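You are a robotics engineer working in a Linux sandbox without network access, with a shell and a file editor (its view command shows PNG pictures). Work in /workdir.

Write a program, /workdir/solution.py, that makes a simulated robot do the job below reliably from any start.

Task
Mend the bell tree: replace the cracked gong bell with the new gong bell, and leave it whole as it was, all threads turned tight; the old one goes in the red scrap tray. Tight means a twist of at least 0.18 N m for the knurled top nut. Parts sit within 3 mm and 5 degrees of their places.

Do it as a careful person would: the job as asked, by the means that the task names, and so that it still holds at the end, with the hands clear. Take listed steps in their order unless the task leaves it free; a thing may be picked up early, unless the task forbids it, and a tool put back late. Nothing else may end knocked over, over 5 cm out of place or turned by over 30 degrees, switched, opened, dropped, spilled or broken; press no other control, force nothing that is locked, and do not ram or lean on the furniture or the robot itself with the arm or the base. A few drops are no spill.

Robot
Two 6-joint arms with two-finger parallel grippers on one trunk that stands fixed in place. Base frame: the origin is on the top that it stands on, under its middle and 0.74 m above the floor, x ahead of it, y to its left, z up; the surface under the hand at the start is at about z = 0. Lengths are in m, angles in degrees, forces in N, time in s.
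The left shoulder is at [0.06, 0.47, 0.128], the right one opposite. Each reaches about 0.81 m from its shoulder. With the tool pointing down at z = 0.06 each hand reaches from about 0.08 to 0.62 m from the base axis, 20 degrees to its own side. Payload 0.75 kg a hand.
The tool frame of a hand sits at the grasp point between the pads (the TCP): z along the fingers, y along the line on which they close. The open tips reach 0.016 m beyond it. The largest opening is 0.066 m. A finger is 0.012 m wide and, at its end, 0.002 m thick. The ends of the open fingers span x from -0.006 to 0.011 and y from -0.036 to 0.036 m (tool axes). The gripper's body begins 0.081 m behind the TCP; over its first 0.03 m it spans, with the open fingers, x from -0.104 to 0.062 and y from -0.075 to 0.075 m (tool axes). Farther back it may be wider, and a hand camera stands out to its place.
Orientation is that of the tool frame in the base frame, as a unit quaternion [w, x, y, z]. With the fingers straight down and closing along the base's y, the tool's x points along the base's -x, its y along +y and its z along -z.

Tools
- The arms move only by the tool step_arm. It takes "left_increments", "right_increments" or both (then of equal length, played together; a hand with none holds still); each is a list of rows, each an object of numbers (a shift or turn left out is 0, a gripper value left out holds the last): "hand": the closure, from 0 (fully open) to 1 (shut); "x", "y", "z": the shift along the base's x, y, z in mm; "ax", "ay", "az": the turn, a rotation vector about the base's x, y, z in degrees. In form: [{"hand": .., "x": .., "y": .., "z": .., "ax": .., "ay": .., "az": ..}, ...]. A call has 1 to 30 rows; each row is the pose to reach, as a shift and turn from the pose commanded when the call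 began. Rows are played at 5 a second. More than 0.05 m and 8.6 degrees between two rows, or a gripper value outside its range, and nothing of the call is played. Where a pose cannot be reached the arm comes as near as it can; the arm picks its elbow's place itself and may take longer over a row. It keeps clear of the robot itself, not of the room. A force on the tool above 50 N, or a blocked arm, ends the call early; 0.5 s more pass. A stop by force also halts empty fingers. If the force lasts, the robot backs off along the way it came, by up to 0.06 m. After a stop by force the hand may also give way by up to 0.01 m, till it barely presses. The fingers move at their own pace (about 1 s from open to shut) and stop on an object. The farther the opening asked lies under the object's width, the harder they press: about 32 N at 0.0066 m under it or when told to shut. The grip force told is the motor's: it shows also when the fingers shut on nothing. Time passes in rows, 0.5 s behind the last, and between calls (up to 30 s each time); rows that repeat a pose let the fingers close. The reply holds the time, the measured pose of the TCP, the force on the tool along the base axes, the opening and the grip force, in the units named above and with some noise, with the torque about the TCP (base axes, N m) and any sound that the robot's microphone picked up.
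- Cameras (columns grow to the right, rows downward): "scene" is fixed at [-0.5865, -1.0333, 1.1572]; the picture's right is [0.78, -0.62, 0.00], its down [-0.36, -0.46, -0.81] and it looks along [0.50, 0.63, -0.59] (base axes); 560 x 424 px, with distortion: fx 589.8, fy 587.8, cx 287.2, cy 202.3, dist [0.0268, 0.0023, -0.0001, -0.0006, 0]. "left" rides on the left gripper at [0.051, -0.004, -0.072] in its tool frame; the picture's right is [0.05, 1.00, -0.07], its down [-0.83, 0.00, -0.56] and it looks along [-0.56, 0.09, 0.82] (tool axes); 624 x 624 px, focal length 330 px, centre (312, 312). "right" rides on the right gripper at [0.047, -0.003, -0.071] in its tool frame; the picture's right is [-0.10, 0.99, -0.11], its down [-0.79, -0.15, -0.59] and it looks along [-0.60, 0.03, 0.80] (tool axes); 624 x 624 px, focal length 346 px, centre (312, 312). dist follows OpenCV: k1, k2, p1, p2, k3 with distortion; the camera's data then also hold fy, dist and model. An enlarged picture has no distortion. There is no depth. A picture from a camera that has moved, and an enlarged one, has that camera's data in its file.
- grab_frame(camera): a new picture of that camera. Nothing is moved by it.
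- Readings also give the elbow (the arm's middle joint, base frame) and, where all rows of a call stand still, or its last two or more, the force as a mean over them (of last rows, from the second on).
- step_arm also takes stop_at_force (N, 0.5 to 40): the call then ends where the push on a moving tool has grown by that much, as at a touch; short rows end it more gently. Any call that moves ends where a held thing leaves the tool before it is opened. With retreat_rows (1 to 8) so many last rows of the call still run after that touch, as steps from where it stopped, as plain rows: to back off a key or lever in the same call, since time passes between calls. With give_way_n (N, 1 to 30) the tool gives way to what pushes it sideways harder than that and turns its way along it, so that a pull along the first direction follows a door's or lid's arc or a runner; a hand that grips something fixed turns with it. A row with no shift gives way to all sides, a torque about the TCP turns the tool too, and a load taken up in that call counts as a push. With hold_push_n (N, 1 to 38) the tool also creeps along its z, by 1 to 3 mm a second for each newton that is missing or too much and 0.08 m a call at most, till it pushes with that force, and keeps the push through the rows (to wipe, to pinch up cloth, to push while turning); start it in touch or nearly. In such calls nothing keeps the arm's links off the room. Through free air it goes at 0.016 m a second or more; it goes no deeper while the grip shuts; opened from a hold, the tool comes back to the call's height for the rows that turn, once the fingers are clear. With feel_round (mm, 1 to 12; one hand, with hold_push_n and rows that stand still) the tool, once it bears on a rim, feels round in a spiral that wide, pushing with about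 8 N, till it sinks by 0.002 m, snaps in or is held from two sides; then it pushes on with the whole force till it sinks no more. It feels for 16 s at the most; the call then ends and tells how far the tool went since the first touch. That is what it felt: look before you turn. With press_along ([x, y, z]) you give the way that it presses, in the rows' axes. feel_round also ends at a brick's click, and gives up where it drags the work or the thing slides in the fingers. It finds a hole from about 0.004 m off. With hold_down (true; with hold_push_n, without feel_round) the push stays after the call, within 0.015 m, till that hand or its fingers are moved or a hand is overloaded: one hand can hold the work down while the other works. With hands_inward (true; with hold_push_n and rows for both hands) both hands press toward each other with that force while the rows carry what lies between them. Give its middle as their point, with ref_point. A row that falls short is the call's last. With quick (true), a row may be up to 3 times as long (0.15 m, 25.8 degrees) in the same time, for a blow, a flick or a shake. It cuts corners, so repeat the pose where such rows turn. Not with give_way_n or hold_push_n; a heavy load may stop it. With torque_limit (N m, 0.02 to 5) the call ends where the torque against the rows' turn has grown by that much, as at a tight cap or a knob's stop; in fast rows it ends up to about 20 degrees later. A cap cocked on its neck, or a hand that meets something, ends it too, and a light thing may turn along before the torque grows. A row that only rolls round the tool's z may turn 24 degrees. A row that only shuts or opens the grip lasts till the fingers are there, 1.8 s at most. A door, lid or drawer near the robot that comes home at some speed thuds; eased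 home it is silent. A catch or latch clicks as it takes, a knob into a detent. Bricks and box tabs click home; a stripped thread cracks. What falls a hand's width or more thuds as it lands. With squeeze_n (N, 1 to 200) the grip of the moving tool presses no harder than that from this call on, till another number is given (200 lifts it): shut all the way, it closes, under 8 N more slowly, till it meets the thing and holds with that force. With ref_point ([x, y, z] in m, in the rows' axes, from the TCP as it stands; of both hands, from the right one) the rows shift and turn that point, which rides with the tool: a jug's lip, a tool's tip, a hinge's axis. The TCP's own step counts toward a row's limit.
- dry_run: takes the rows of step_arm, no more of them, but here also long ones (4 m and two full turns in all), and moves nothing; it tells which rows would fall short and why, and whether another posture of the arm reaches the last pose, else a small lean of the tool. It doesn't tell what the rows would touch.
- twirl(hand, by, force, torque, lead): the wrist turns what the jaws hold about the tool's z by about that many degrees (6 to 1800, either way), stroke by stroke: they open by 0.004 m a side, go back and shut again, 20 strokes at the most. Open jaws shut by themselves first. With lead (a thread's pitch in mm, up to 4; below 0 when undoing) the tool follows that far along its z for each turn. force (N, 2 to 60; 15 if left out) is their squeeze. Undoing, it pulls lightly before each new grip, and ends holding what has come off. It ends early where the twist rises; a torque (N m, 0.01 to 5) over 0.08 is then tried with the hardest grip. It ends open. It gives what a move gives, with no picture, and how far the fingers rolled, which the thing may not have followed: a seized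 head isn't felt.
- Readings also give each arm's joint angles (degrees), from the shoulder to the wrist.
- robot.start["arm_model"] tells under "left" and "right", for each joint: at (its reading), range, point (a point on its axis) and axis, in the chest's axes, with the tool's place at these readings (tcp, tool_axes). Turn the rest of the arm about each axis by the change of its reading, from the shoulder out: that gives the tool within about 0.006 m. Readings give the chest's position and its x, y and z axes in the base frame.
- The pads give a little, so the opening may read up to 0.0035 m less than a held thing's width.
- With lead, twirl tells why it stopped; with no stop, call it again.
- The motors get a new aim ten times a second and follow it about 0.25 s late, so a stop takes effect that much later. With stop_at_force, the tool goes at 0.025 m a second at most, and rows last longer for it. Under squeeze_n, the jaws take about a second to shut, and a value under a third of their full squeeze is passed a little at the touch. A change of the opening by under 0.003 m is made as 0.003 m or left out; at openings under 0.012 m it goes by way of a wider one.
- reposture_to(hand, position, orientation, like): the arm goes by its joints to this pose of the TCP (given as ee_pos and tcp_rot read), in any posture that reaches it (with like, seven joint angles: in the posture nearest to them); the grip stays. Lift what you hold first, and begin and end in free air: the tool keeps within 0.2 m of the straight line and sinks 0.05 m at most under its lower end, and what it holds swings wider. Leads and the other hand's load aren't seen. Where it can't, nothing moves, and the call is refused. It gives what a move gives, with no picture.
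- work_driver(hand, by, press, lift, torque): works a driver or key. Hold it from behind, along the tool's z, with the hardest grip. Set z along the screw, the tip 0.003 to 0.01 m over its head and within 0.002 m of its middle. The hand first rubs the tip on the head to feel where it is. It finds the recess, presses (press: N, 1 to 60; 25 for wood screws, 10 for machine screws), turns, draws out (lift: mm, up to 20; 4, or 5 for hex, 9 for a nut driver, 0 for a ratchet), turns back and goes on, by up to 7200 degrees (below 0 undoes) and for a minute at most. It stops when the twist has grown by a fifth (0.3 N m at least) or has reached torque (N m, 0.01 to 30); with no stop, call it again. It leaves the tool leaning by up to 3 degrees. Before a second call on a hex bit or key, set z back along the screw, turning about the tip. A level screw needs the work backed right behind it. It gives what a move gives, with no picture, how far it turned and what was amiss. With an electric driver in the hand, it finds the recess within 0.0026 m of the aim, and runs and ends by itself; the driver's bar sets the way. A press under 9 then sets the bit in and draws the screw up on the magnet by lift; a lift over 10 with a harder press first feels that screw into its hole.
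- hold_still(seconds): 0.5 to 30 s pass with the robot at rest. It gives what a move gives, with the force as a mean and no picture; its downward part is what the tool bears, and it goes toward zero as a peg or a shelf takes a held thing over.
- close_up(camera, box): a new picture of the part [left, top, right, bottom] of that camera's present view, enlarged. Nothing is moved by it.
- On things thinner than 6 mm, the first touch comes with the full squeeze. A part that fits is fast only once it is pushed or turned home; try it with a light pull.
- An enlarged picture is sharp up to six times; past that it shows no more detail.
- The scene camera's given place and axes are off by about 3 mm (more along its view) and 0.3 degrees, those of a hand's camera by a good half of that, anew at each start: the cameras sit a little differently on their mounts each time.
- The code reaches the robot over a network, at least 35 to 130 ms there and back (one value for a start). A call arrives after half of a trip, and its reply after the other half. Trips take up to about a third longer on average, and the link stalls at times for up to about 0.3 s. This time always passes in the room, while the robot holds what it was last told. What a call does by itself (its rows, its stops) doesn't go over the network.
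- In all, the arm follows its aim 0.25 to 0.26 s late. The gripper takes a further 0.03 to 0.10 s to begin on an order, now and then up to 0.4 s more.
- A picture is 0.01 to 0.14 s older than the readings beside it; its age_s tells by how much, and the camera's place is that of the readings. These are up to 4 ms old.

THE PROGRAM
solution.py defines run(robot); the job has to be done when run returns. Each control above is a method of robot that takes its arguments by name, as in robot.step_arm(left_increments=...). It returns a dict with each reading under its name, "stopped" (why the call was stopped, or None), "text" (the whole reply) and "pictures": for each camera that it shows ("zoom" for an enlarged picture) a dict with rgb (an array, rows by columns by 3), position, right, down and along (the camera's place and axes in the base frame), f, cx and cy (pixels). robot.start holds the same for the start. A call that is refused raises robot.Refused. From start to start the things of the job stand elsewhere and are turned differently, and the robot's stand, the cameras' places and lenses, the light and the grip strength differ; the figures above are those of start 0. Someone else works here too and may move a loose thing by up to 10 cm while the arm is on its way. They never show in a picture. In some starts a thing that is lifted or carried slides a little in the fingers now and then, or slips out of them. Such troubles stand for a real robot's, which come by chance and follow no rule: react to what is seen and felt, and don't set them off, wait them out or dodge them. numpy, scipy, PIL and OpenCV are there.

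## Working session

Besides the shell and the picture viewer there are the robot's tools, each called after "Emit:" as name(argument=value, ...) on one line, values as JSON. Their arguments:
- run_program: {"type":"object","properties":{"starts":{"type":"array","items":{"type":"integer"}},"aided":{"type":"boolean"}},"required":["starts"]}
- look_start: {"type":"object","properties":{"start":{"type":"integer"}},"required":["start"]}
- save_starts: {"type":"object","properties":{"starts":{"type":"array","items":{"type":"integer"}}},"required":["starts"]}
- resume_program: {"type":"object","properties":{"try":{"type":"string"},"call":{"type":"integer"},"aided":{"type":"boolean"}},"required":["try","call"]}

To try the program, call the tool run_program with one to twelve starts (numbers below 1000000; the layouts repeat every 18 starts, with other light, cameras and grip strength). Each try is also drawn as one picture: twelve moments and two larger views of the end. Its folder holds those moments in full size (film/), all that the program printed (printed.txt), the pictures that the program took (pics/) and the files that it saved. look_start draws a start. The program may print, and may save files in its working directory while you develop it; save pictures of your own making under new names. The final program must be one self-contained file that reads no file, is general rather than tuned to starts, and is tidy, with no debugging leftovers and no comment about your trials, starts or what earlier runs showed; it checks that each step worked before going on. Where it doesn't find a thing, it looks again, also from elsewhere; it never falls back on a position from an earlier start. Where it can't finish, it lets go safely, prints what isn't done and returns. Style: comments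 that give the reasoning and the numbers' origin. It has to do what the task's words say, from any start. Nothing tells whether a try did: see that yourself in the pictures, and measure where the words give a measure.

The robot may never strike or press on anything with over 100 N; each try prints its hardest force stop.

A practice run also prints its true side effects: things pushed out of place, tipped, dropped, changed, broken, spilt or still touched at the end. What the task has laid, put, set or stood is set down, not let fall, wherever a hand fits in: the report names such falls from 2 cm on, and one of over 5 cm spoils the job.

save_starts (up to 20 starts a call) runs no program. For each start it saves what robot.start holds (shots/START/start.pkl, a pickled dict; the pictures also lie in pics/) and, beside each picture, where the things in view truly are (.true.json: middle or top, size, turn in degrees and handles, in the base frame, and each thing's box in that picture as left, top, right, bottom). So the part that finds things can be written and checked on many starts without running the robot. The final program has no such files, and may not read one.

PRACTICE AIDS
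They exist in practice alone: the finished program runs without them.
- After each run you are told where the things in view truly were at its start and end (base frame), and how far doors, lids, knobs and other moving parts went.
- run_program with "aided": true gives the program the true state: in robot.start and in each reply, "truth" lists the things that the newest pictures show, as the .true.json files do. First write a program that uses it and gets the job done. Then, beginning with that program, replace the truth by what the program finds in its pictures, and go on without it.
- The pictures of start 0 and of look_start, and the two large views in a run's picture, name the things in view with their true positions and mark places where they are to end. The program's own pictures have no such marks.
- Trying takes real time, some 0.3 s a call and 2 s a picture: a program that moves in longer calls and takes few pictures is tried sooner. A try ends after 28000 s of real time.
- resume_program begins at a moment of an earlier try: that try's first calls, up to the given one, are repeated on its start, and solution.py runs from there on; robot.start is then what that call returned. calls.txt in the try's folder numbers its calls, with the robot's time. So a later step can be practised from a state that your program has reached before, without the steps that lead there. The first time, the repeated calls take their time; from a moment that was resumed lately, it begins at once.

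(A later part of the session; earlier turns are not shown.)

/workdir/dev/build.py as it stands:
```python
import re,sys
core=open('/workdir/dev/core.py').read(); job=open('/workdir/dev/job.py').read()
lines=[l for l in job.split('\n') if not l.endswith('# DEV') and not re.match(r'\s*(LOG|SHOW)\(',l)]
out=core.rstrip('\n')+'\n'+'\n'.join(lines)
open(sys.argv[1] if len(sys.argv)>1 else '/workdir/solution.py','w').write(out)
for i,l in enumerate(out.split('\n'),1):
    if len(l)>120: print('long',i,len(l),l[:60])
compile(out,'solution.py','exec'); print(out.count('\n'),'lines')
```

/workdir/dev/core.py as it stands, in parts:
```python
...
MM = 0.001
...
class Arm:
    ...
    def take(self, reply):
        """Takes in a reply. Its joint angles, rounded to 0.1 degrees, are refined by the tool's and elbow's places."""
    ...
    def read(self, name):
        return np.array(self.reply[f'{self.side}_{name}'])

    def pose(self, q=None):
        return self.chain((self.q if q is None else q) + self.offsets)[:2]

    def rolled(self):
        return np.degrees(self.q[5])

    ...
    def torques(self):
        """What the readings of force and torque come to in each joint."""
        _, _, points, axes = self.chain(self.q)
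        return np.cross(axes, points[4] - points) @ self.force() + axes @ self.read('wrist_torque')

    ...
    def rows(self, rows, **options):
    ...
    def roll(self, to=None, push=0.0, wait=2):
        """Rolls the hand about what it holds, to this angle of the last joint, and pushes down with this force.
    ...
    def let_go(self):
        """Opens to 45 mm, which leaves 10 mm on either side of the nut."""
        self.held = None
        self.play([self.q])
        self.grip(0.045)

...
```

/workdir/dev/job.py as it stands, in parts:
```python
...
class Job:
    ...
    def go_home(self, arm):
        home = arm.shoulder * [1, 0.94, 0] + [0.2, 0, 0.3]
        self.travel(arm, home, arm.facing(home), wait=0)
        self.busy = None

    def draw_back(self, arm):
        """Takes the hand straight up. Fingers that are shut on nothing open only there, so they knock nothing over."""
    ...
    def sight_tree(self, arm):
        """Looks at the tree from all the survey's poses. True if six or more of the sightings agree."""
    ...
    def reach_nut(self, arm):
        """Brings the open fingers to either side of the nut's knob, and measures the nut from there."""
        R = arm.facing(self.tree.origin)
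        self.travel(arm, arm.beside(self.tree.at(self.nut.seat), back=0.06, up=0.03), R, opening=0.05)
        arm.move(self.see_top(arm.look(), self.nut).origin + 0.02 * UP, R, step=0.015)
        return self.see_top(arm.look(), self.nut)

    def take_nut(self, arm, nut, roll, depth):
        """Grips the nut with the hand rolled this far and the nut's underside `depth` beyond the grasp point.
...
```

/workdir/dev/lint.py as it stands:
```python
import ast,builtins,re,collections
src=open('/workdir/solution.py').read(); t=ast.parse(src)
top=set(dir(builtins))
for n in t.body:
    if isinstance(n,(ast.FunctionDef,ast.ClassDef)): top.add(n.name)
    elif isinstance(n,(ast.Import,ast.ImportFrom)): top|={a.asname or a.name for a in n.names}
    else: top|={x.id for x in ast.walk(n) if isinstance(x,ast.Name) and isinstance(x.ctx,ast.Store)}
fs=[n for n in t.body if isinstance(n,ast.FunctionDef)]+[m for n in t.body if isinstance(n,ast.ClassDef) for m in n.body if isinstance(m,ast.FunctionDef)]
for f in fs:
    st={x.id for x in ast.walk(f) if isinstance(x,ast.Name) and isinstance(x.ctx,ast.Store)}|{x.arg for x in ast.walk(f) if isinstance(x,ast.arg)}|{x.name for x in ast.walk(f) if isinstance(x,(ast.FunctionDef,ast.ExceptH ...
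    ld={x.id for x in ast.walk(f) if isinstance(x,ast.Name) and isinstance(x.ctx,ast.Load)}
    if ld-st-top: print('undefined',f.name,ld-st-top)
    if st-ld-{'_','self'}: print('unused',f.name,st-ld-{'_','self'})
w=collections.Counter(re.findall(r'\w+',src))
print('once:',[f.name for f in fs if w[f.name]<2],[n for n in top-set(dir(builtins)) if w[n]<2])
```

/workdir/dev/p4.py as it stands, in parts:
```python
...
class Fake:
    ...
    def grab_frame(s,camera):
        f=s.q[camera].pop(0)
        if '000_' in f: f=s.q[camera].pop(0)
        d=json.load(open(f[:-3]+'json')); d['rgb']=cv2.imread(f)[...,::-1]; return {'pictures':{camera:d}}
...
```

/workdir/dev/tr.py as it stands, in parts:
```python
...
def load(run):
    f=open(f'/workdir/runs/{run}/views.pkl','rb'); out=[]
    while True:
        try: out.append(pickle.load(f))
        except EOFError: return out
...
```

Emit:
resume_program(try="057_start149", call=492, aided=true)

```text
start 149: the program ran to its end; ended at 1475 s after 373 calls; force stops 0; side effects: none; picture: runs/060_start149/film.png
truly, at the start (base frame, m): bell tree foot middle [0.266, -0.062, 0.083], turned -88.0 degrees; largest gong bell middle [0.266, -0.062, 0.045], turned -88.0 degrees; large gong bell middle [0.266, -0.062, 0.071], turned -88.0 degrees; new gong bell middle [0.289, -0.277, 0.015], turned -88.0 degrees; small gong bell middle [0.266, -0.062, 0.122], turned -88.0 degrees; smallest gong bell middle [0.266, -0.062, 0.148], turned -88.0 degrees; knurled top nut middle [0.266, -0.062, 0.183], turned -88.0 degrees; cracked gong bell middle [0.266, -0.062, 0.096], turned -88.0 degrees; red scrap tray top [0.284, 0.151, -0.001], turned -121.0 degrees; red scrap tray middle [0.284, 0.151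, 0.001], turned -121.0 degrees; spares tray middle [0.284, -0.263, 0.001], turned -88.0 degrees; leaflet middle [0.54, -0.042, 0.125], turned -102.0 degrees
truly, at the end (base frame, m): bell tree foot middle [0.264, -0.064, 0.083], turned -87.0 degrees; largest gong bell middle [0.264, -0.065, 0.045], turned -84.0 degrees; large gong bell middle [0.265, -0.064, 0.071], turned -83.0 degrees; new gong bell middle [0.265, -0.064, 0.096], turned -70.0 degrees; small gong bell middle [0.265, -0.064, 0.122], turned -81.0 degrees; smallest gong bell middle [0.265, -0.064, 0.148], turned -79.0 degrees; knurled top nut middle [0.264, -0.064, 0.183], turned -12.0 degrees; cracked gong bell middle [0.292, 0.155, 0.015], turned -65.0 degrees; red scrap tray top [0.284, 0.151, -0.001], turned -121.0 degrees; spares tray middle [0.284, -0.263, 0.001], turned -88.0 degrees; leaflet middle [0.54, -0.042, 0.125], turned -102.0 degrees; red scrap tray middle [0.284, 0.151, 0.001], turned -121.0 degrees
before [-37, -87, -87, -86]
gripped [-37, -87, -87, -86]
pushed [-37, -87, -87, -86]
0.6 -0.19 -0.15 -38 -87 -87 -86 | 1.8 -0.26 -0.18 -39 -88 -88 -86 | 3.3 -0.31 -0.19 -41 -89 -88 -86 | 4.8 -0.35 -0.21 -42 -90 -89 -86 | 6.3 -0.35 -0.21 -44 -91 -89 -86 | 7.8 -0.32 -0.23 -45 -92 -90 -86 | 9.1 -0.30 -0.25 -47 -93 -90 -86 | 10.6 -0.37 -0.23 -48 -94 -91 -86 | 11.9 -0.33 -0.23 -49 -95 -91 -86 | 13.3 -0.38 -0.26 -51 -96 -92 -87 | 14.9 -0.37 -0.26 -52 -97 -92 -87 | 16.3 -0.34 -0.27 -54 -98 -93 -87 | 18.0 -0.37 -0.26 -55 -99 -93 -87 | 19.3 -0.41 -0.29 -56 -100 -93 -87 | 20.9 -0.40 -0.29 -57 -101 -94 -87 | 22.2 -0.38 -0.29 -59 -102 -94 -87 | 23.6 -0.38 -0.29 -60 -102 -95 -87 | 25.0 -0.34 -0.28 -61 -103 -95 -87 | 26.4 -0.36 -0.28 -62 -104 -95 -87 | 28.3 -0.39 -0.29 -63 -104 -96 -87 | 29.9 -0.34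 -0.28 -64 -105 -96 -88 | 31.4 -0.39 -0.28 -64 -105 -96 -88 | 32.9 -0.36 -0.28 -65 -106 -96 -88 | 34.5 -0.35 -0.29 -66 -106 -97 -88 | 
33.8 0.18 0.11 -65 -106 -97 -88 | 30.2 0.08 0.09 -65 -106 -96 -88 | 27.2 0.05 0.04 -65 -106 -96 -88 | 24.3 0.11 0.06 -65 -106 -96 -88 | 21.4 0.16 0.10 -64 -105 -96 -88 | 18.7 0.29 0.20 -63 -104 -96 -88 | 16.0 0.40 0.23 -61 -103 -95 -88 | 13.0 0.36 0.23 -59 -102 -95 -87 | 9.9 0.44 0.23 -57 -100 -94 -87 | 7.0 0.44 0.24 -54 -99 -93 -87 | 4.0 0.42 0.23 -52 -97 -92 -87 | 0.6 0.48 0.23 -49 -95 -91 -87 | -2.4 0.45 0.23 -46 -93 -91 -87 | -5.5 0.39 0.21 -44 -91 -90 -87 | -8.5 0.36 0.19 -41 -90 -89 -87 | -11.5 0.32 0.17 -38 -88 -88 -87 | -14.6 0.25 0.12 -34 -86 -87 -87 | -17.6 0.24 0.11 -31 -85 -87 -87 | -20.8 0.19 0.11 -28 -84 -86 -87 | -24.0 0.19 0.08 -25 -83 -86 -87 | -26.9 0.14 0.06 -22 -82 -85 -87 | -30.2 0.15 0.06 -18 -81 -85 -87 | -32.9 0.17 0.08 -15 -80 -84 -87 | -36.1 0.12 0.06 -12 -79 -84 -87 | 
let go [-12, -79, -84, -87]
```

```bash
cd /workdir && cat > dev/after.py <<'EOF'
"""dev only: from the end of a finished try, prints the true state and how the nut answers a slow twist"""
import pickle, numpy as np, job
from core import *
def setup(robot,start,roll=0,push=6):
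    job.LOG=lambda *a: None
    class R:
        Refused=robot.Refused
        def __getattr__(s,n): return getattr(robot,n)
    R.start=pickle.load(open(f'/workdir/shots/{start}/start.pkl','rb'))
    j=job.Job(R()); r=robot.hold_still(seconds=0.5)
    for a in j.arms: a.take(r)
    if r['clock']<5:
        for a in j.arms[::-1]: j.go_home(a)
    arm=j.arms[0 if start in (146,147) else 1]
    assert j.sight_tree(arm)
    def yaws():
        T={t['name']:t for t in robot.grab_frame(camera=arm.side)['truth']}
        return [int(T[k]['yaw']) if k in T else None for k in ('knurled top nut','smallest gong bell','largest gong bell','bell tree foot')]
    nut=j.reach_nut(arm); print('before',yaws()); j.take_nut(arm,nut,roll,13*MM); arm.roll(push=push); print('pushed',yaws())
    return j,arm,yaws
def twist(arm,angles,**kw):
    z=arm.pose(arm.q-arm.offsets)[1][:,2]
    return arm.rows([dict(ax=z[0]*a,ay=z[1]*a,az=z[2]*a) for a in angles],**kw)
def decay(robot,arm,n=8):
    out=[(arm.rolled(),-arm.torques()[5])]
    for k in range(n): arm.take(robot.hold_still(seconds=0.5)); out.append((arm.rolled(),-arm.torques()[5]))
    out=np.array(out)
    return f'{out[0,0]:.2f} {out[1,0]:.2f} {out[-1,0]:.2f} w {arm.read("gripper_width")*1000:.1f} T '+' '.join(f'{t:.2f}' for t in out[:,1])
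def go(robot,start):
    j,arm,yaws=setup(robot,start)
    print(decay(robot,arm))
    print(robot.hold_still(seconds=0.5)['text'])
    r=twist(arm,np.arange(1,31)*0.5,torque_limit=0.18); print(r['stopped'],decay(robot,arm),yaws())
    for i in range(7):
        arm.roll(arm.rolled()+10,6,wait=0); print(decay(robot,arm),yaws())
    arm.let_go(); print('let go',yaws(),decay(robot,arm)); 
    arm.roll(arm.rolled()+10,0,wait=0); print('free',decay(robot,arm)); j.draw_back(arm)
EOF
cat > solution.py <<'EOF'
import sys; sys.path.insert(0,'/workdir/dev'); import after
def run(robot): after.go(robot,149)
EOF
```

```text
(no output)
```

Emit:
resume_program(try="057_start149", call=492, aided=true)

```text
start 149: the program ran to its end; ended at 1261 s after 143 calls; force stops 0; side effects: none; picture: runs/061_start149/film.png
truly, at the start (base frame, m): bell tree foot middle [0.266, -0.062, 0.083], turned -88.0 degrees; largest gong bell middle [0.266, -0.062, 0.045], turned -88.0 degrees; large gong bell middle [0.266, -0.062, 0.071], turned -88.0 degrees; new gong bell middle [0.289, -0.277, 0.015], turned -88.0 degrees; small gong bell middle [0.266, -0.062, 0.122], turned -88.0 degrees; smallest gong bell middle [0.266, -0.062, 0.148], turned -88.0 degrees; knurled top nut middle [0.266, -0.062, 0.183], turned -88.0 degrees; cracked gong bell middle [0.266, -0.062, 0.096], turned -88.0 degrees; red scrap tray top [0.284, 0.151, -0.001], turned -121.0 degrees; red scrap tray middle [0.284, 0.151, 0.001], turned -121.0 degrees; spares tray middle [0.284, -0.263, 0.001], turned -88.0 degrees; leaflet middle [0.54, -0.042, 0.125], turned -102.0 degrees
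truly, at the end (base frame, m): bell tree foot middle [0.264, -0.065, 0.083], turned -86.0 degrees; largest gong bell middle [0.264, -0.065, 0.045], turned -89.0 degrees; large gong bell middle [0.265, -0.065, 0.071], turned -90.0 degrees; new gong bell middle [0.265, -0.065, 0.096], turned -79.0 degrees; small gong bell middle [0.264, -0.065, 0.122], turned -91.0 degrees; smallest gong bell middle [0.264, -0.065, 0.148], turned -91.0 degrees; knurled top nut middle [0.264, -0.065, 0.183], turned -43.0 degrees; cracked gong bell middle [0.292, 0.155, 0.015], turned -65.0 degrees; red scrap tray top [0.284, 0.151, -0.001], turned -121.0 degrees; spares tray middle [0.284, -0.263, 0.001], turned -88.0 degrees; leaflet middle [0.54, -0.042, 0.125], turned -102.0 degrees; red scrap tray middle [0.284, 0.151, 0.001], turned -121.0 degrees
before [-37, -87, -87, -86]
pushed [-37, -87, -87, -86]
-0.01 -0.01 -0.01 w 22.3 T -0.02 0.02 0.02 0.05 0.03 0.03 -0.00 0.01 0.04
clock: 1154.2
left_ee_pos: [0.2618, 0.4432, 0.3003]
left_tcp_rot: [-0.001, 0.051, 0.999, 0.02]
left_ft_force: [0.4, 0.7, -0.2]
left_mean force: [0.81, 0.09, 0.66]
left_wrist_torque: [-0.07, -0.05, -0.02]
left_gripper_width: 0.0445
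left_grip_force: 0.0
left_joint angles: [9.8, -27.4, 0.0, 102.3, -2.3, 105.4, 3.3]
left_elbow: [-0.0239, 0.4841, 0.4222]
right_ee_pos: [0.2699, -0.0664, 0.1758]
right_tcp_rot: [-0.006, -0.522, 0.853, -0.013]
right_ft_force: [-0.7, -3.4, 4.0]
right_mean force: [-1.3, -2.6, 4.09]
right_wrist_torque: [0.19, -0.09, 0.01]
right_gripper_width: 0.0223
right_grip_force: 32.7
right_joint angles: [62.9, 20.3, 0.0, 72.3, -0.9, 88.8, 0.0]
right_elbow: [0.1328, -0.3281, 0.389]
chest position: [0.0, -0.0001, 0.128]
chest axes: [[1.0, 0.0, 0.0], [0.0, 1.0, 0.0], [0.0, 0.0, 1.0]]
stopped in row 5 (right hand): the torque grew by the amount asked; the commanded pose is now the measured one 0.09 0.09 -0.01 w 22.3 T 0.05 0.02 0.05 0.03 0.05 0.05 0.08 0.07 0.04 [-38, -87, -87, -86]
7.89 8.29 9.20 w 22.9 T 0.34 0.25 0.23 0.17 0.18 0.16 0.16 0.12 0.08 [-39, -88, -88, -86]
17.99 18.18 18.41 w 22.8 T 0.15 0.17 0.17 0.15 0.14 0.11 0.10 0.08 0.08 [-40, -88, -88, -86]
29.09 29.20 29.39 w 22.2 T 0.05 0.03 0.04 0.03 0.00 0.04 -0.01 -0.01 0.00 [-40, -88, -88, -86]
36.22 36.89 38.11 w 22.2 T 0.47 0.37 0.26 0.22 0.21 0.19 0.16 0.14 0.17 [-42, -90, -89, -86]
46.50 46.81 47.63 w 22.6 T 0.28 0.29 0.24 0.18 0.16 0.12 0.14 0.18 0.13 [-43, -91, -89, -86]
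56.99 57.01 57.41 w 21.1 T 0.13 0.10 0.10 0.09 0.12 0.10 0.09 0.07 0.09 [-43, -91, -89, -86]
67.30 67.50 67.71 w 20.3 T 0.05 0.04 0.04 0.05 -0.02 -0.04 -0.03 -0.02 -0.00 [-43, -91, -89, -86]
let go [-43, -91, -89, -86] 67.70 67.70 67.70 w 45.1 T 0.04 0.00 -0.02 -0.02 -0.02 -0.01 0.01 -0.01 0.01
free 77.20 77.20 77.20 w 45.1 T -0.00 0.04 -0.00 0.03 0.04 0.02 0.02 0.03 0.04
```

```bash
cd /workdir && cat >> dev/after.py <<'EOF'
def slow(robot,arm,yaws,n=10):
    out=[]
    for i in range(n):
        twist(arm,[-1]*4); t=[arm.torques()[5]]
        for k in range(5): arm.take(robot.hold_still(seconds=0.5)); t.append(arm.torques()[5])
        out.append(f'{np.mean(t):.2f}')
    print('slow',*out,yaws())
def brisk(robot,arm,yaws,n=16):
    out=[]
    for i in range(n):
        twist(arm,[-4]); t=arm.torques()[5]; y=yaws()
        out.append(f'{t:.2f}@{y[0]-y[3]}')
    print('brisk',*out)
def control(robot,start):
    j,arm,yaws=setup(robot,start,60); slow(robot,arm,yaws); brisk(robot,arm,yaws); arm.let_go(); j.draw_back(arm)
def brk(robot,start):
    j,arm,yaws=setup(robot,start,60); brisk(robot,arm,yaws); arm.let_go(); j.draw_back(arm)
EOF
cat > solution.py <<'EOF'
import sys, os; sys.path.insert(0,'/workdir/dev'); import after
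def run(robot):
    start=int(os.getcwd().split('start')[-1])
    (after.control if robot.start['clock']<100 else after.brk)(robot,start)
EOF
```

```text
(no output)
```

Emit:
resume_program(try="057_start149", call=2, aided=true)

```text
start 149: the program ran to its end; ended at 164 s after 130 calls; force stops 0; side effects: tree nut was turned back after it was tightened; picture: runs/062_start149/film.png
truly, at the start (base frame, m): bell tree foot middle [0.266, -0.062, 0.083], turned -88.0 degrees; largest gong bell middle [0.266, -0.062, 0.045], turned -88.0 degrees; large gong bell middle [0.266, -0.062, 0.071], turned -88.0 degrees; new gong bell middle [0.289, -0.277, 0.015], turned -88.0 degrees; small gong bell middle [0.266, -0.062, 0.122], turned -88.0 degrees; smallest gong bell middle [0.266, -0.062, 0.148], turned -88.0 degrees; knurled top nut middle [0.266, -0.062, 0.183], turned -88.0 degrees; cracked gong bell middle [0.266, -0.062, 0.096], turned -88.0 degrees; red scrap tray top [0.284, 0.151, -0.001], turned -121.0 degrees; red scrap tray middle [0.284, 0.151, 0.001], turned -121.0 degrees; spares tray middle [0.284, -0.263, 0.001], turned -88.0 degrees; leaflet middle [0.54, -0.042, 0.125], turned -102.0 degrees
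truly, at the end (base frame, m): bell tree foot middle [0.266, -0.063, 0.083], turned -87.0 degrees; largest gong bell middle [0.266, -0.063, 0.045], turned -87.0 degrees; large gong bell middle [0.266, -0.063, 0.071], turned -87.0 degrees; new gong bell middle [0.289, -0.277, 0.015], turned -88.0 degrees; small gong bell middle [0.266, -0.063, 0.122], turned -87.0 degrees; smallest gong bell middle [0.266, -0.063, 0.148], turned -86.0 degrees; knurled top nut middle [0.266, -0.063, 0.183], turned -16.0 degrees; cracked gong bell middle [0.266, -0.063, 0.096], turned -87.0 degrees; red scrap tray top [0.284, 0.151, -0.001], turned -121.0 degrees; leaflet middle [0.54, -0.042, 0.125], turned -102.0 degrees; spares tray middle [0.284, -0.263, 0.001], turned -88.0 degrees; red scrap tray middle [0.284, 0.151, 0.001], turned -121.0 degrees
before [-88, -88, -88, -88]
pushed [-88, -88, -88, -88]
slow 0.08 0.08 0.07 0.09 0.08 0.08 0.10 0.09 0.11 0.08 [-80, -87, -87, -87]
brisk 0.12@11 0.09@15 0.05@19 0.08@23 0.03@27 0.06@31 0.04@35 0.07@39 0.02@43 0.06@47 0.01@51 0.07@55 0.07@59 0.02@63 0.05@67 0.04@71
```

Emit:
resume_program(try="057_start149", call=492, aided=true)

```text
start 149: the program ran to its end; ended at 1171 s after 71 calls; force stops 0; side effects: tree nut was turned back after it was tightened; picture: runs/063_start149/film.png
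truly, at the start (base frame, m): bell tree foot middle [0.266, -0.062, 0.083], turned -88.0 degrees; largest gong bell middle [0.266, -0.062, 0.045], turned -88.0 degrees; large gong bell middle [0.266, -0.062, 0.071], turned -88.0 degrees; new gong bell middle [0.289, -0.277, 0.015], turned -88.0 degrees; small gong bell middle [0.266, -0.062, 0.122], turned -88.0 degrees; smallest gong bell middle [0.266, -0.062, 0.148], turned -88.0 degrees; knurled top nut middle [0.266, -0.062, 0.183], turned -88.0 degrees; cracked gong bell middle [0.266, -0.062, 0.096], turned -88.0 degrees; red scrap tray top [0.284, 0.151, -0.001], turned -121.0 degrees; red scrap tray middle [0.284, 0.151, 0.001], turned -121.0 degrees; spares tray middle [0.284, -0.263, 0.001], turned -88.0 degrees; leaflet middle [0.54, -0.042, 0.125], turned -102.0 degrees
truly, at the end (base frame, m): bell tree foot middle [0.264, -0.065, 0.083], turned -86.0 degrees; largest gong bell middle [0.264, -0.065, 0.045], turned -86.0 degrees; large gong bell middle [0.265, -0.065, 0.071], turned -85.0 degrees; new gong bell middle [0.264, -0.065, 0.096], turned -73.0 degrees; small gong bell middle [0.264, -0.065, 0.122], turned -84.0 degrees; smallest gong bell middle [0.264, -0.065, 0.148], turned -84.0 degrees; knurled top nut middle [0.264, -0.065, 0.183], turned 30.0 degrees; cracked gong bell middle [0.292, 0.155, 0.015], turned -65.0 degrees; red scrap tray top [0.284, 0.151, -0.001], turned -121.0 degrees; spares tray middle [0.284, -0.263, 0.001], turned -88.0 degrees; leaflet middle [0.54, -0.042, 0.125], turned -102.0 degrees; red scrap tray middle [0.284, 0.151, 0.001], turned -121.0 degrees
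before [-37, -87, -87, -86]
pushed [-37, -87, -87, -86]
brisk 0.36@50 0.30@54 0.28@59 0.26@63 0.21@67 0.18@72 0.15@76 0.11@80 0.12@84 0.08@88 0.06@92 0.09@97 0.02@103 0.09@107 0.01@112 0.04@116
```

Emit:
resume_program(try="057_start143", call=474, aided=true)

```text
start 143: the program ran to its end; ended at 1116 s after 67 calls; force stops 0; side effects: tree nut was turned back after it was tightened; picture: runs/064_start143/film.png
truly, at the start (base frame, m): bell tree foot middle [0.224, -0.044, 0.085], turned -103.0 degrees; largest gong bell middle [0.224, -0.044, 0.045], turned -103.0 degrees; large gong bell middle [0.224, -0.044, 0.072], turned -103.0 degrees; new gong bell middle [0.19, -0.257, 0.014], turned -103.0 degrees; small gong bell middle [0.224, -0.044, 0.125], turned -103.0 degrees; smallest gong bell middle [0.224, -0.044, 0.151], turned -103.0 degrees; knurled top nut middle [0.224, -0.044, 0.187], turned -103.0 degrees; cracked gong bell middle [0.224, -0.044, 0.098], turned -103.0 degrees; red scrap tray top [0.202, 0.225, -0.003], turned -121.0 degrees; leaflet middle [0.481, -0.062, 0.124], turned -105.0 degrees; red scrap tray middle [0.202, 0.225, -0.001], turned -121.0 degrees; spares tray middle [0.21, -0.251, -0.001], turned -99.0 degrees
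truly, at the end (base frame, m): bell tree foot middle [0.225, -0.048, 0.085], turned -106.0 degrees; largest gong bell middle [0.225, -0.048, 0.045], turned -106.0 degrees; large gong bell middle [0.225, -0.048, 0.072], turned -105.0 degrees; new gong bell middle [0.225, -0.049, 0.098], turned -95.0 degrees; small gong bell middle [0.225, -0.049, 0.125], turned -112.0 degrees; smallest gong bell middle [0.225, -0.048, 0.151], turned -105.0 degrees; knurled top nut middle [0.225, -0.048, 0.187], turned -121.0 degrees; cracked gong bell middle [0.208, 0.235, 0.014], turned -89.0 degrees; red scrap tray top [0.202, 0.225, -0.003], turned -121.0 degrees; leaflet middle [0.481, -0.062, 0.124], turned -105.0 degrees; spares tray middle [0.21, -0.251, -0.001], turned -99.0 degrees; red scrap tray middle [0.202, 0.225, -0.001], turned -121.0 degrees
before [175, -113, -107, -106]
pushed [175, -113, -107, -106]
brisk 0.37@282 0.31@-73 0.28@-69 0.25@-65 0.23@-61 0.17@-57 0.19@-52 0.16@-48 0.17@-44 0.13@-40 0.08@-36 0.09@-32 0.08@-28 0.05@-24 0.05@-19 0.04@-15
```

Emit:
resume_program(try="057_start144", call=505, aided=true)

```text
start 144: the program ran to its end; ended at 1161 s after 69 calls; force stops 0; side effects: tree nut was turned back after it was tightened; picture: runs/065_start144/film.png
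truly, at the start (base frame, m): bell tree foot middle [0.26, -0.071, 0.094], turned -91.0 degrees; largest gong bell middle [0.26, -0.071, 0.054], turned -91.0 degrees; large gong bell middle [0.26, -0.071, 0.081], turned -91.0 degrees; new gong bell middle [0.273, -0.287, 0.023], turned -91.0 degrees; small gong bell middle [0.26, -0.071, 0.134], turned -91.0 degrees; smallest gong bell middle [0.26, -0.071, 0.161], turned -91.0 degrees; knurled top nut middle [0.26, -0.071, 0.197], turned -91.0 degrees; cracked gong bell middle [0.26, -0.071, 0.107], turned -91.0 degrees; red scrap tray top [0.247, 0.12, 0.006], turned -108.0 degrees; spares tray middle [0.239, -0.302, 0.008], turned -98.0 degrees; leaflet middle [0.581, -0.012, 0.132], turned -94.0 degrees
truly, at the end (base frame, m): bell tree foot middle [0.261, -0.079, 0.094], turned -95.0 degrees; largest gong bell middle [0.261, -0.08, 0.054], turned -95.0 degrees; large gong bell middle [0.261, -0.08, 0.081], turned -95.0 degrees; new gong bell middle [0.261, -0.08, 0.107], turned -74.0 degrees; small gong bell middle [0.261, -0.079, 0.134], turned -92.0 degrees; smallest gong bell middle [0.26, -0.08, 0.161], turned -89.0 degrees; knurled top nut middle [0.261, -0.079, 0.197], turned -41.0 degrees; cracked gong bell middle [0.25, 0.126, 0.023], turned -81.0 degrees; red scrap tray top [0.247, 0.12, 0.006], turned -108.0 degrees; red scrap tray middle [0.247, 0.12, 0.008], turned -108.0 degrees; spares tray middle [0.239, -0.302, 0.008], turned -98.0 degrees; leaflet middle [0.581, -0.012, 0.132], turned -94.0 degrees
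before [-95, -91, -96, -96]
pushed [-95, -91, -96, -96]
brisk 0.09@1 0.11@1 0.32@1 0.28@5 0.27@8 0.20@12 0.22@17 0.18@21 0.20@24 0.13@29 0.13@33 0.11@37 0.05@42 0.10@46 0.03@50 0.06@54
```

Emit:
resume_program(try="057_start145", call=541, aided=true)

```text
start 145: the program ran to its end; ended at 1226 s after 67 calls; force stops 0; side effects: tree nut was turned back after it was tightened; picture: runs/066_start145/film.png
truly, at the start (base frame, m): bell tree foot middle [0.294, -0.103, 0.088], turned -100.0 degrees; largest gong bell middle [0.294, -0.103, 0.048], turned -100.0 degrees; large gong bell middle [0.294, -0.103, 0.075], turned -100.0 degrees; new gong bell middle [0.272, -0.318, 0.016], turned -100.0 degrees; small gong bell middle [0.294, -0.103, 0.129], turned -100.0 degrees; smallest gong bell middle [0.294, -0.103, 0.156], turned -100.0 degrees; knurled top nut middle [0.294, -0.103, 0.193], turned -100.0 degrees; cracked gong bell middle [0.294, -0.103, 0.102], turned -100.0 degrees; red scrap tray top [0.246, 0.115, -0.001], turned -89.0 degrees; spares tray middle [0.257, -0.314, 0.001], turned -101.0 degrees; leaflet middle [0.583, -0.148, 0.126], turned -87.0 degrees; red scrap tray middle [0.246, 0.115, 0.001], turned -89.0 degrees
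truly, at the end (base frame, m): bell tree foot middle [0.293, -0.104, 0.088], turned -100.0 degrees; largest gong bell middle [0.293, -0.104, 0.048], turned -99.0 degrees; large gong bell middle [0.293, -0.104, 0.075], turned -99.0 degrees; new gong bell middle [0.293, -0.104, 0.102], turned -83.0 degrees; small gong bell middle [0.293, -0.104, 0.129], turned -93.0 degrees; smallest gong bell middle [0.293, -0.104, 0.156], turned -93.0 degrees; knurled top nut middle [0.293, -0.104, 0.193], turned 85.0 degrees; cracked gong bell middle [0.246, 0.122, 0.016], turned -93.0 degrees; red scrap tray top [0.246, 0.115, -0.001], turned -89.0 degrees; spares tray middle [0.257, -0.314, 0.001], turned -101.0 degrees; leaflet middle [0.583, -0.148, 0.126], turned -87.0 degrees; red scrap tray middle [0.246, 0.115, 0.001], turned -89.0 degrees
before [21, -95, -100, -100]
pushed [21, -95, -100, -100]
brisk 0.45@122 0.36@126 0.33@131 0.33@135 0.22@139 0.24@143 0.20@147 0.15@151 0.16@155 0.11@160 0.10@164 0.05@168 0.06@172 0.07@176 0.06@180 0.05@185
```

Emit:
resume_program(try="057_start146", call=492, aided=true)

```text
start 146: the program ran to its end; ended at 1120 s after 69 calls; force stops 0; side effects: tree nut was turned back after it was tightened; picture: runs/067_start146/film.png
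truly, at the start (base frame, m): bell tree foot middle [0.274, 0.007, 0.086], turned -89.0 degrees; largest gong bell middle [0.274, 0.007, 0.045], turned -89.0 degrees; large gong bell middle [0.274, 0.007, 0.073], turned -89.0 degrees; new gong bell middle [0.291, -0.208, 0.013], turned -89.0 degrees; small gong bell middle [0.274, 0.007, 0.128], turned -89.0 degrees; smallest gong bell middle [0.274, 0.007, 0.155], turned -89.0 degrees; knurled top nut middle [0.274, 0.007, 0.192], turned -89.0 degrees; cracked gong bell middle [0.274, 0.007, 0.1], turned -89.0 degrees; red scrap tray top [0.258, 0.199, -0.004], turned -107.0 degrees; red scrap tray middle [0.258, 0.199, -0.002], turned -107.0 degrees; yellow t-shirt middle [0.529, -0.49, 0.026], its own corners (two of the hem, then the upper outer ends) [[0.516, -0.412, -0.005], [0.532, -0.483, -0.005], [0.436, -0.549, -0.005], [0.6, -0.427, -0.005]], the middle of its top edge [0.515, -0.576, -0.001], 21% lying open; clothes basket middle [0.519, -0.488, 0.028], turned -174.0 degrees; spares tray middle [0.275, -0.215, -0.002], turned -103.0 degrees
truly, at the end (base frame, m): bell tree foot middle [0.275, 0.012, 0.086], turned -85.0 degrees; largest gong bell middle [0.275, 0.012, 0.045], turned -84.0 degrees; large gong bell middle [0.275, 0.012, 0.073], turned -84.0 degrees; new gong bell middle [0.275, 0.012, 0.1], turned -75.0 degrees; small gong bell middle [0.276, 0.012, 0.128], turned -85.0 degrees; smallest gong bell middle [0.275, 0.013, 0.155], turned -84.0 degrees; knurled top nut middle [0.275, 0.012, 0.192], turned 44.0 degrees; cracked gong bell middle [0.263, 0.203, 0.013], turned -72.0 degrees; red scrap tray top [0.258, 0.199, -0.004], turned -107.0 degrees; red scrap tray middle [0.258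, 0.199, -0.002], turned -107.0 degrees; spares tray middle [0.275, -0.215, -0.002], turned -103.0 degrees; leaflet middle [0.571, -0.09, 0.123], turned -74.0 degrees; yellow t-shirt middle [0.529, -0.49, 0.026], its own corners (two of the hem, then the upper outer ends) [[0.516, -0.412, -0.005], [0.532, -0.483, -0.005], [0.436, -0.549, -0.005], [0.6, -0.427, -0.005]], the middle of its top edge [0.515, -0.576, -0.001], 21% lying open; clothes basket middle [0.519, -0.488, 0.028], turned -174.0 degrees
before [-11, -87, -85, -85]
pushed [-11, -87, -85, -85]
brisk 0.02@74 0.19@74 0.37@75 0.33@79 0.29@84 0.27@87 0.18@92 0.20@96 0.15@100 0.14@104 0.11@108 0.11@112 0.06@116 0.07@120 0.06@125 0.06@129
```

Emit:
resume_program(try="057_start147", call=485, aided=true)

```text
start 147: the program ran to its end; ended at 1107 s after 69 calls; force stops 0; side effects: none; picture: runs/068_start147/film.png
truly, at the start (base frame, m): bell tree foot middle [0.322, 0.093, 0.092], turned -108.0 degrees; largest gong bell middle [0.322, 0.093, 0.05], turned -108.0 degrees; large gong bell middle [0.322, 0.093, 0.078], turned -108.0 degrees; new gong bell middle [0.271, -0.116, 0.017], turned -108.0 degrees; small gong bell middle [0.322, 0.093, 0.134], turned -108.0 degrees; smallest gong bell middle [0.322, 0.093, 0.162], turned -108.0 degrees; knurled top nut middle [0.322, 0.093, 0.199], turned -108.0 degrees; cracked gong bell middle [0.322, 0.093, 0.106], turned -108.0 degrees; red scrap tray top [0.288, 0.315, 0.0], turned -94.0 degrees; red scrap tray middle [0.288, 0.315, 0.002], turned -94.0 degrees; yellow t-shirt middle [0.512, -0.469, 0.029], its own corners (two of the hem, then the upper outer ends) [[0.506, -0.39, -0.001], [0.515, -0.462, -0.001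], [0.415, -0.521, -0.002], [0.588, -0.413, -0.002]], the middle of its top edge [0.491, -0.553, 0.002], 20% lying open; clothes basket middle [0.503, -0.467, 0.031], turned -179.0 degrees
truly, at the end (base frame, m): bell tree foot middle [0.322, 0.095, 0.092], turned -107.0 degrees; largest gong bell middle [0.322, 0.095, 0.05], turned -106.0 degrees; large gong bell middle [0.322, 0.094, 0.078], turned -106.0 degrees; new gong bell middle [0.322, 0.095, 0.106], turned -101.0 degrees; small gong bell middle [0.322, 0.094, 0.134], turned -93.0 degrees; smallest gong bell middle [0.321, 0.095, 0.162], turned -104.0 degrees; knurled top nut middle [0.322, 0.095, 0.199], turned -124.0 degrees; cracked gong bell middle [0.292, 0.321, 0.017], turned -83.0 degrees; red scrap tray top [0.288, 0.315, 0.0], turned -94.0 degrees; leaflet middle [0.574, -0.02, 0.126], turned -103.0 degrees; red scrap tray middle [0.288, 0.315, 0.002], turned -94.0 degrees; spares tray middle [0.29, -0.138, 0.002], turned -95.0 degrees; yellow t-shirt middle [0.512, -0.469, 0.029], its own corners (two of the hem, then the upper outer ends) [[0.506, -0.39, -0.001], [0.515, -0.462, -0.001], [0.415, -0.521, -0.002], [0.588, -0.413, -0.002]], the middle of its top edge [0.491, -0.553, 0.002], 20% lying open; clothes basket middle [0.503, -0.467, 0.031], turned -179.0 degrees
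before [-163, -107, -107, -107]
pushed [-163, -107, -107, -107]
brisk 0.26@-56 0.23@-55 0.17@-55 0.06@-55 -0.04@-55 0.16@-55 0.35@-55 0.33@-51 0.29@-47 0.21@-42 0.16@-38 0.19@-34 0.18@-30 0.15@-26 0.13@-21 0.12@-17
```

Emit:
resume_program(try="057_start148", call=510, aided=true)

```text
start 148: the program ran to its end; ended at 1171 s after 71 calls; force stops 0; side effects: tree nut was turned back after it was tightened; picture: runs/069_start148/film.png
truly, at the start (base frame, m): bell tree foot middle [0.257, -0.076, 0.093], turned -89.0 degrees; largest gong bell middle [0.257, -0.076, 0.053], turned -89.0 degrees; large gong bell middle [0.257, -0.076, 0.08], turned -89.0 degrees; new gong bell middle [0.276, -0.291, 0.022], turned -89.0 degrees; small gong bell middle [0.257, -0.076, 0.133], turned -89.0 degrees; smallest gong bell middle [0.257, -0.076, 0.16], turned -89.0 degrees; knurled top nut middle [0.257, -0.076, 0.195], turned -89.0 degrees; cracked gong bell middle [0.257, -0.076, 0.107], turned -89.0 degrees; red scrap tray top [0.277, 0.144, 0.006], turned -95.0 degrees; spares tray middle [0.262, -0.333, 0.008], turned -89.0 degrees; leaflet middle [0.563, -0.12, 0.132], turned -93.0 degrees; red scrap tray middle [0.277, 0.144, 0.008], turned -95.0 degrees
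truly, at the end (base frame, m): bell tree foot middle [0.257, -0.084, 0.093], turned -93.0 degrees; largest gong bell middle [0.257, -0.084, 0.053], turned -92.0 degrees; large gong bell middle [0.257, -0.084, 0.08], turned -92.0 degrees; new gong bell middle [0.258, -0.084, 0.107], turned -67.0 degrees; small gong bell middle [0.258, -0.084, 0.133], turned 176.0 degrees; smallest gong bell middle [0.258, -0.083, 0.16], turned -88.0 degrees; knurled top nut middle [0.257, -0.084, 0.195], turned -149.0 degrees; cracked gong bell middle [0.281, 0.146, 0.022], turned -74.0 degrees; red scrap tray top [0.277, 0.144, 0.006], turned -95.0 degrees; red scrap tray middle [0.277, 0.144, 0.008], turned -95.0 degrees; leaflet middle [0.563, -0.12, 0.132], turned -93.0 degrees; spares tray middle [0.262, -0.333, 0.008], turned -89.0 degrees
before [161, -92, -93, -93]
pushed [161, -92, -93, -93]
brisk 0.27@255 0.20@255 0.13@255 0.30@255 0.36@257 0.29@262 0.22@266 0.21@270 0.20@-86 0.21@-81 0.15@-77 0.16@-73 0.10@-68 0.06@-64 0.12@-60 0.06@-56
```

Emit:
resume_program(try="057_start150", call=450, aided=true)

```text
start 150: the program ran to its end; ended at 1089 s after 71 calls; force stops 0; side effects: tree nut was turned back after it was tightened; picture: runs/070_start150/film.png
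truly, at the start (base frame, m): bell tree foot middle [0.256, -0.055, 0.092], turned -81.0 degrees; largest gong bell middle [0.256, -0.055, 0.052], turned -81.0 degrees; large gong bell middle [0.256, -0.055, 0.079], turned -81.0 degrees; new gong bell middle [0.306, -0.264, 0.02], turned -81.0 degrees; small gong bell middle [0.256, -0.055, 0.133], turned -81.0 degrees; smallest gong bell middle [0.256, -0.055, 0.16], turned -81.0 degrees; knurled top nut middle [0.256, -0.055, 0.196], turned -81.0 degrees; cracked gong bell middle [0.256, -0.055, 0.106], turned -81.0 degrees; red scrap tray top [0.257, 0.164, 0.003], turned -94.0 degrees; red scrap tray middle [0.257, 0.164, 0.005], turned -94.0 degrees; leaflet middle [0.547, -0.164, 0.13], turned -96.0 degrees; spares tray middle [0.287, -0.298, 0.005], turned -79.0 degrees
truly, at the end (base frame, m): bell tree foot middle [0.256, -0.06, 0.092], turned -80.0 degrees; largest gong bell middle [0.256, -0.06, 0.052], turned -80.0 degrees; large gong bell middle [0.256, -0.061, 0.079], turned -80.0 degrees; new gong bell middle [0.255, -0.061, 0.106], turned -54.0 degrees; small gong bell middle [0.255, -0.061, 0.133], turned -80.0 degrees; smallest gong bell middle [0.256, -0.061, 0.16], turned -80.0 degrees; knurled top nut middle [0.256, -0.06, 0.196], turned 167.0 degrees; cracked gong bell middle [0.263, 0.168, 0.02], turned -66.0 degrees; red scrap tray top [0.257, 0.164, 0.003], turned -94.0 degrees; red scrap tray middle [0.257, 0.164, 0.005], turned -94.0 degrees; leaflet middle [0.547, -0.164, 0.13], turned -96.0 degrees; spares tray middle [0.287, -0.298, 0.005], turned -79.0 degrees
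before [103, -83, -81, -80]
pushed [103, -83, -81, -80]
brisk 0.32@185 0.28@189 0.25@193 0.22@197 0.19@202 0.20@206 0.14@210 0.14@214 0.08@218 0.09@222 0.07@227 0.06@231 0.04@235 0.00@239 0.03@243 0.00@247
```

Emit:
resume_program(try="057_start151", call=480, aided=true)

```text
start 151: the program ran to its end; ended at 1108 s after 70 calls; force stops 0; side effects: tree nut was turned back after it was tightened; picture: runs/071_start151/film.png
truly, at the start (base frame, m): bell tree foot middle [0.246, -0.093, 0.082], turned -97.0 degrees; largest gong bell middle [0.246, -0.093, 0.043], turned -97.0 degrees; large gong bell middle [0.246, -0.093, 0.069], turned -97.0 degrees; new gong bell middle [0.237, -0.308, 0.013], turned -97.0 degrees; small gong bell middle [0.246, -0.093, 0.121], turned -97.0 degrees; smallest gong bell middle [0.246, -0.093, 0.147], turned -97.0 degrees; knurled top nut middle [0.246, -0.093, 0.181], turned -97.0 degrees; cracked gong bell middle [0.246, -0.093, 0.095], turned -97.0 degrees; red scrap tray top [0.209, 0.156, -0.003], turned -82.0 degrees; spares tray middle [0.256, -0.34, -0.001], turned -91.0 degrees; leaflet middle [0.526, -0.124, 0.123], turned -76.0 degrees; yellow t-shirt middle [0.491, -0.584, 0.026], its own corners (two of the hem, then the upper outer ends) [[0.48, -0.506, -0.004], [0.494, -0.577, -0.004], [0.396, -0.641, -0.004], [0.563, -0.523, -0.004]], the middle of its top edge [0.475, -0.669, 0.0], 20% lying open
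truly, at the end (base frame, m): bell tree foot middle [0.248, -0.097, 0.082], turned -100.0 degrees; largest gong bell middle [0.248, -0.097, 0.043], turned -100.0 degrees; large gong bell middle [0.249, -0.096, 0.069], turned -100.0 degrees; new gong bell middle [0.248, -0.097, 0.095], turned -82.0 degrees; small gong bell middle [0.248, -0.096, 0.121], turned -99.0 degrees; smallest gong bell middle [0.248, -0.097, 0.147], turned -83.0 degrees; knurled top nut middle [0.248, -0.097, 0.181], turned 32.0 degrees; cracked gong bell middle [0.215, 0.164, 0.013], turned -92.0 degrees; red scrap tray top [0.209, 0.156, -0.003], turned -82.0 degrees; leaflet middle [0.526, -0.124, 0.123], turned -76.0 degrees; spares tray middle [0.256, -0.34, -0.001], turned -91.0 degrees; red scrap tray middle [0.209, 0.156, -0.001], turned -82.0 degrees; teal mailer left inner wall middle [0.325, 0.471, -0.138], turned to 0.0 degrees (shut 90.0, open 0.0)
truly, parts that move: teal mailer left inner wall turns from 90 (shut) to 0 (open) degrees: 0 at the start, 0 to 0 on the way, 0 at the end
before [-27, -87, -102, -101]
pushed [-27, -87, -102, -101]
brisk 0.15@74 0.31@74 0.34@77 0.29@81 0.18@86 0.21@90 0.20@94 0.15@98 0.14@102 0.13@106 0.10@110 0.04@115 0.08@119 0.05@124 0.03@128 0.02@132
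```

Emit:
resume_program(try="057_start152", call=464, aided=true)

```text
start 152: the program ran to its end; ended at 1103 s after 68 calls; force stops 0; side effects: tree nut was turned back after it was tightened; picture: runs/072_start152/film.png
truly, at the start (base frame, m): bell tree foot middle [0.224, -0.003, 0.098], turned -108.0 degrees; largest gong bell middle [0.224, -0.003, 0.056], turned -108.0 degrees; large gong bell middle [0.224, -0.003, 0.084], turned -108.0 degrees; new gong bell middle [0.17, -0.212, 0.023], turned -108.0 degrees; small gong bell middle [0.224, -0.003, 0.14], turned -108.0 degrees; smallest gong bell middle [0.224, -0.003, 0.168], turned -108.0 degrees; knurled top nut middle [0.224, -0.003, 0.206], turned -108.0 degrees; cracked gong bell middle [0.224, -0.003, 0.112], turned -108.0 degrees; red scrap tray top [0.291, 0.212, 0.005], turned -107.0 degrees; yellow t-shirt middle [0.312, -0.541, 0.034], its own corners (two of the hem, then the upper outer ends) [[0.327, -0.462, 0.005], [0.315, -0.534, 0.005], [0.204, -0.565, 0.004], [0.4, -0.505, 0.004]], the middle of its top edge [0.268, -0.617, 0.009], 21% lying open; clothes basket middle [0.304, -0.535, 0.04], turned 166.0 degrees; red scrap tray middle [0.291, 0.212, 0.007], turned -107.0 degrees; leaflet middle [0.542, -0.014, 0.132], turned -106.0 degrees; spares tray middle [0.179, -0.251, 0.007], turned -150.0 degrees
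truly, at the end (base frame, m): bell tree foot middle [0.225, -0.005, 0.098], turned -108.0 degrees; largest gong bell middle [0.225, -0.005, 0.056], turned -108.0 degrees; large gong bell middle [0.225, -0.005, 0.084], turned -107.0 degrees; new gong bell middle [0.225, -0.005, 0.112], turned -104.0 degrees; small gong bell middle [0.224, -0.005, 0.14], turned -108.0 degrees; smallest gong bell middle [0.224, -0.005, 0.168], turned -108.0 degrees; knurled top nut middle [0.225, -0.005, 0.206], turned 111.0 degrees; cracked gong bell middle [0.293, 0.213, 0.023], turned -85.0 degrees; red scrap tray top [0.291, 0.212, 0.005], turned -107.0 degrees; red scrap tray middle [0.291, 0.212, 0.007], turned -107.0 degrees; leaflet middle [0.542, -0.014, 0.132], turned -106.0 degrees; spares tray middle [0.179, -0.251, 0.007], turned -150.0 degrees
before [54, -110, -109, -108]
pushed [54, -110, -109, -108]
brisk 0.15@162 0.32@163 0.38@165 0.32@169 0.30@173 0.23@178 0.22@182 0.21@186 0.17@190 0.11@194 0.08@198 0.07@202 0.07@207 0.02@211 0.03@215 0.03@219
```

```bash
cd /workdir && python3 dev/build.py && cmp solution.py runs/057_start152/solution.py && echo identical && python3 dev/lint.py && grep -n -E "^(import|from) " solution.py && grep -c -E "open\(|pickle|/workdir|truth|LOG\(|SHOW\(" solution.py; cat runs/057_start*/printed.txt | sort | uniq -c
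```

```text
1544 lines
identical
once: [] []
8:import copy
10:import cv2
11:import numpy as np
12:from scipy.interpolate import PchipInterpolator
13:from scipy.optimize import least_squares
14:from scipy.spatial.transform import Rotation
0
      8 Looking again: a part left the fingers.
      2 Looking again: the fingers missed the small bell.
     12 The new bell is on the tree, the top nut is tight and the cracked bell lies in the red tray.
```

View /workdir/runs/057_start145/film.png

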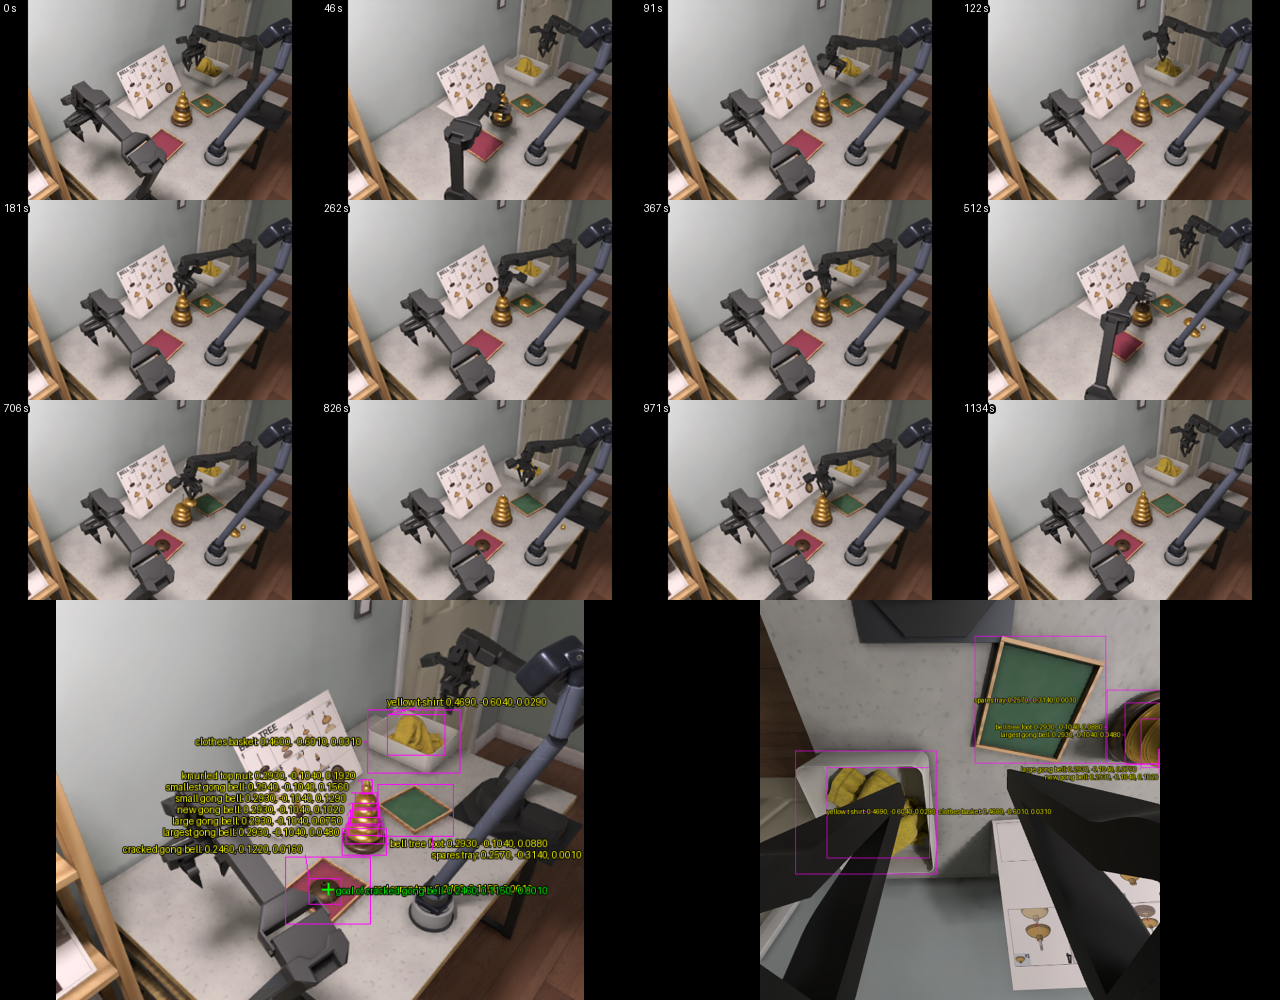

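```bash
cd /workdir && cmp solution.py runs/057_start152/solution.py && echo "identical to the tested file" && python3 -c "import ast; ast.parse(open('solution.py').read()); print('parses')" && tail -14 solution.py
```

```text
identical to the tested file
parses

def run(robot):
    job = Job(robot)
    try:
        job.mend()
        print('The new bell is on the tree, the top nut is tight and the cracked bell lies in the red tray.')
    except (Trouble, robot.Refused) as trouble:
        print(f'Stopped: {trouble}. Not done: {job.undone()}.')
    try:
        if job.busy:
            job.empty_hand(job.busy)
            job.go_home(job.busy)
    except (Trouble, robot.Refused) as trouble:
        print(f'The hand is not clear of the work: {trouble}.')
```

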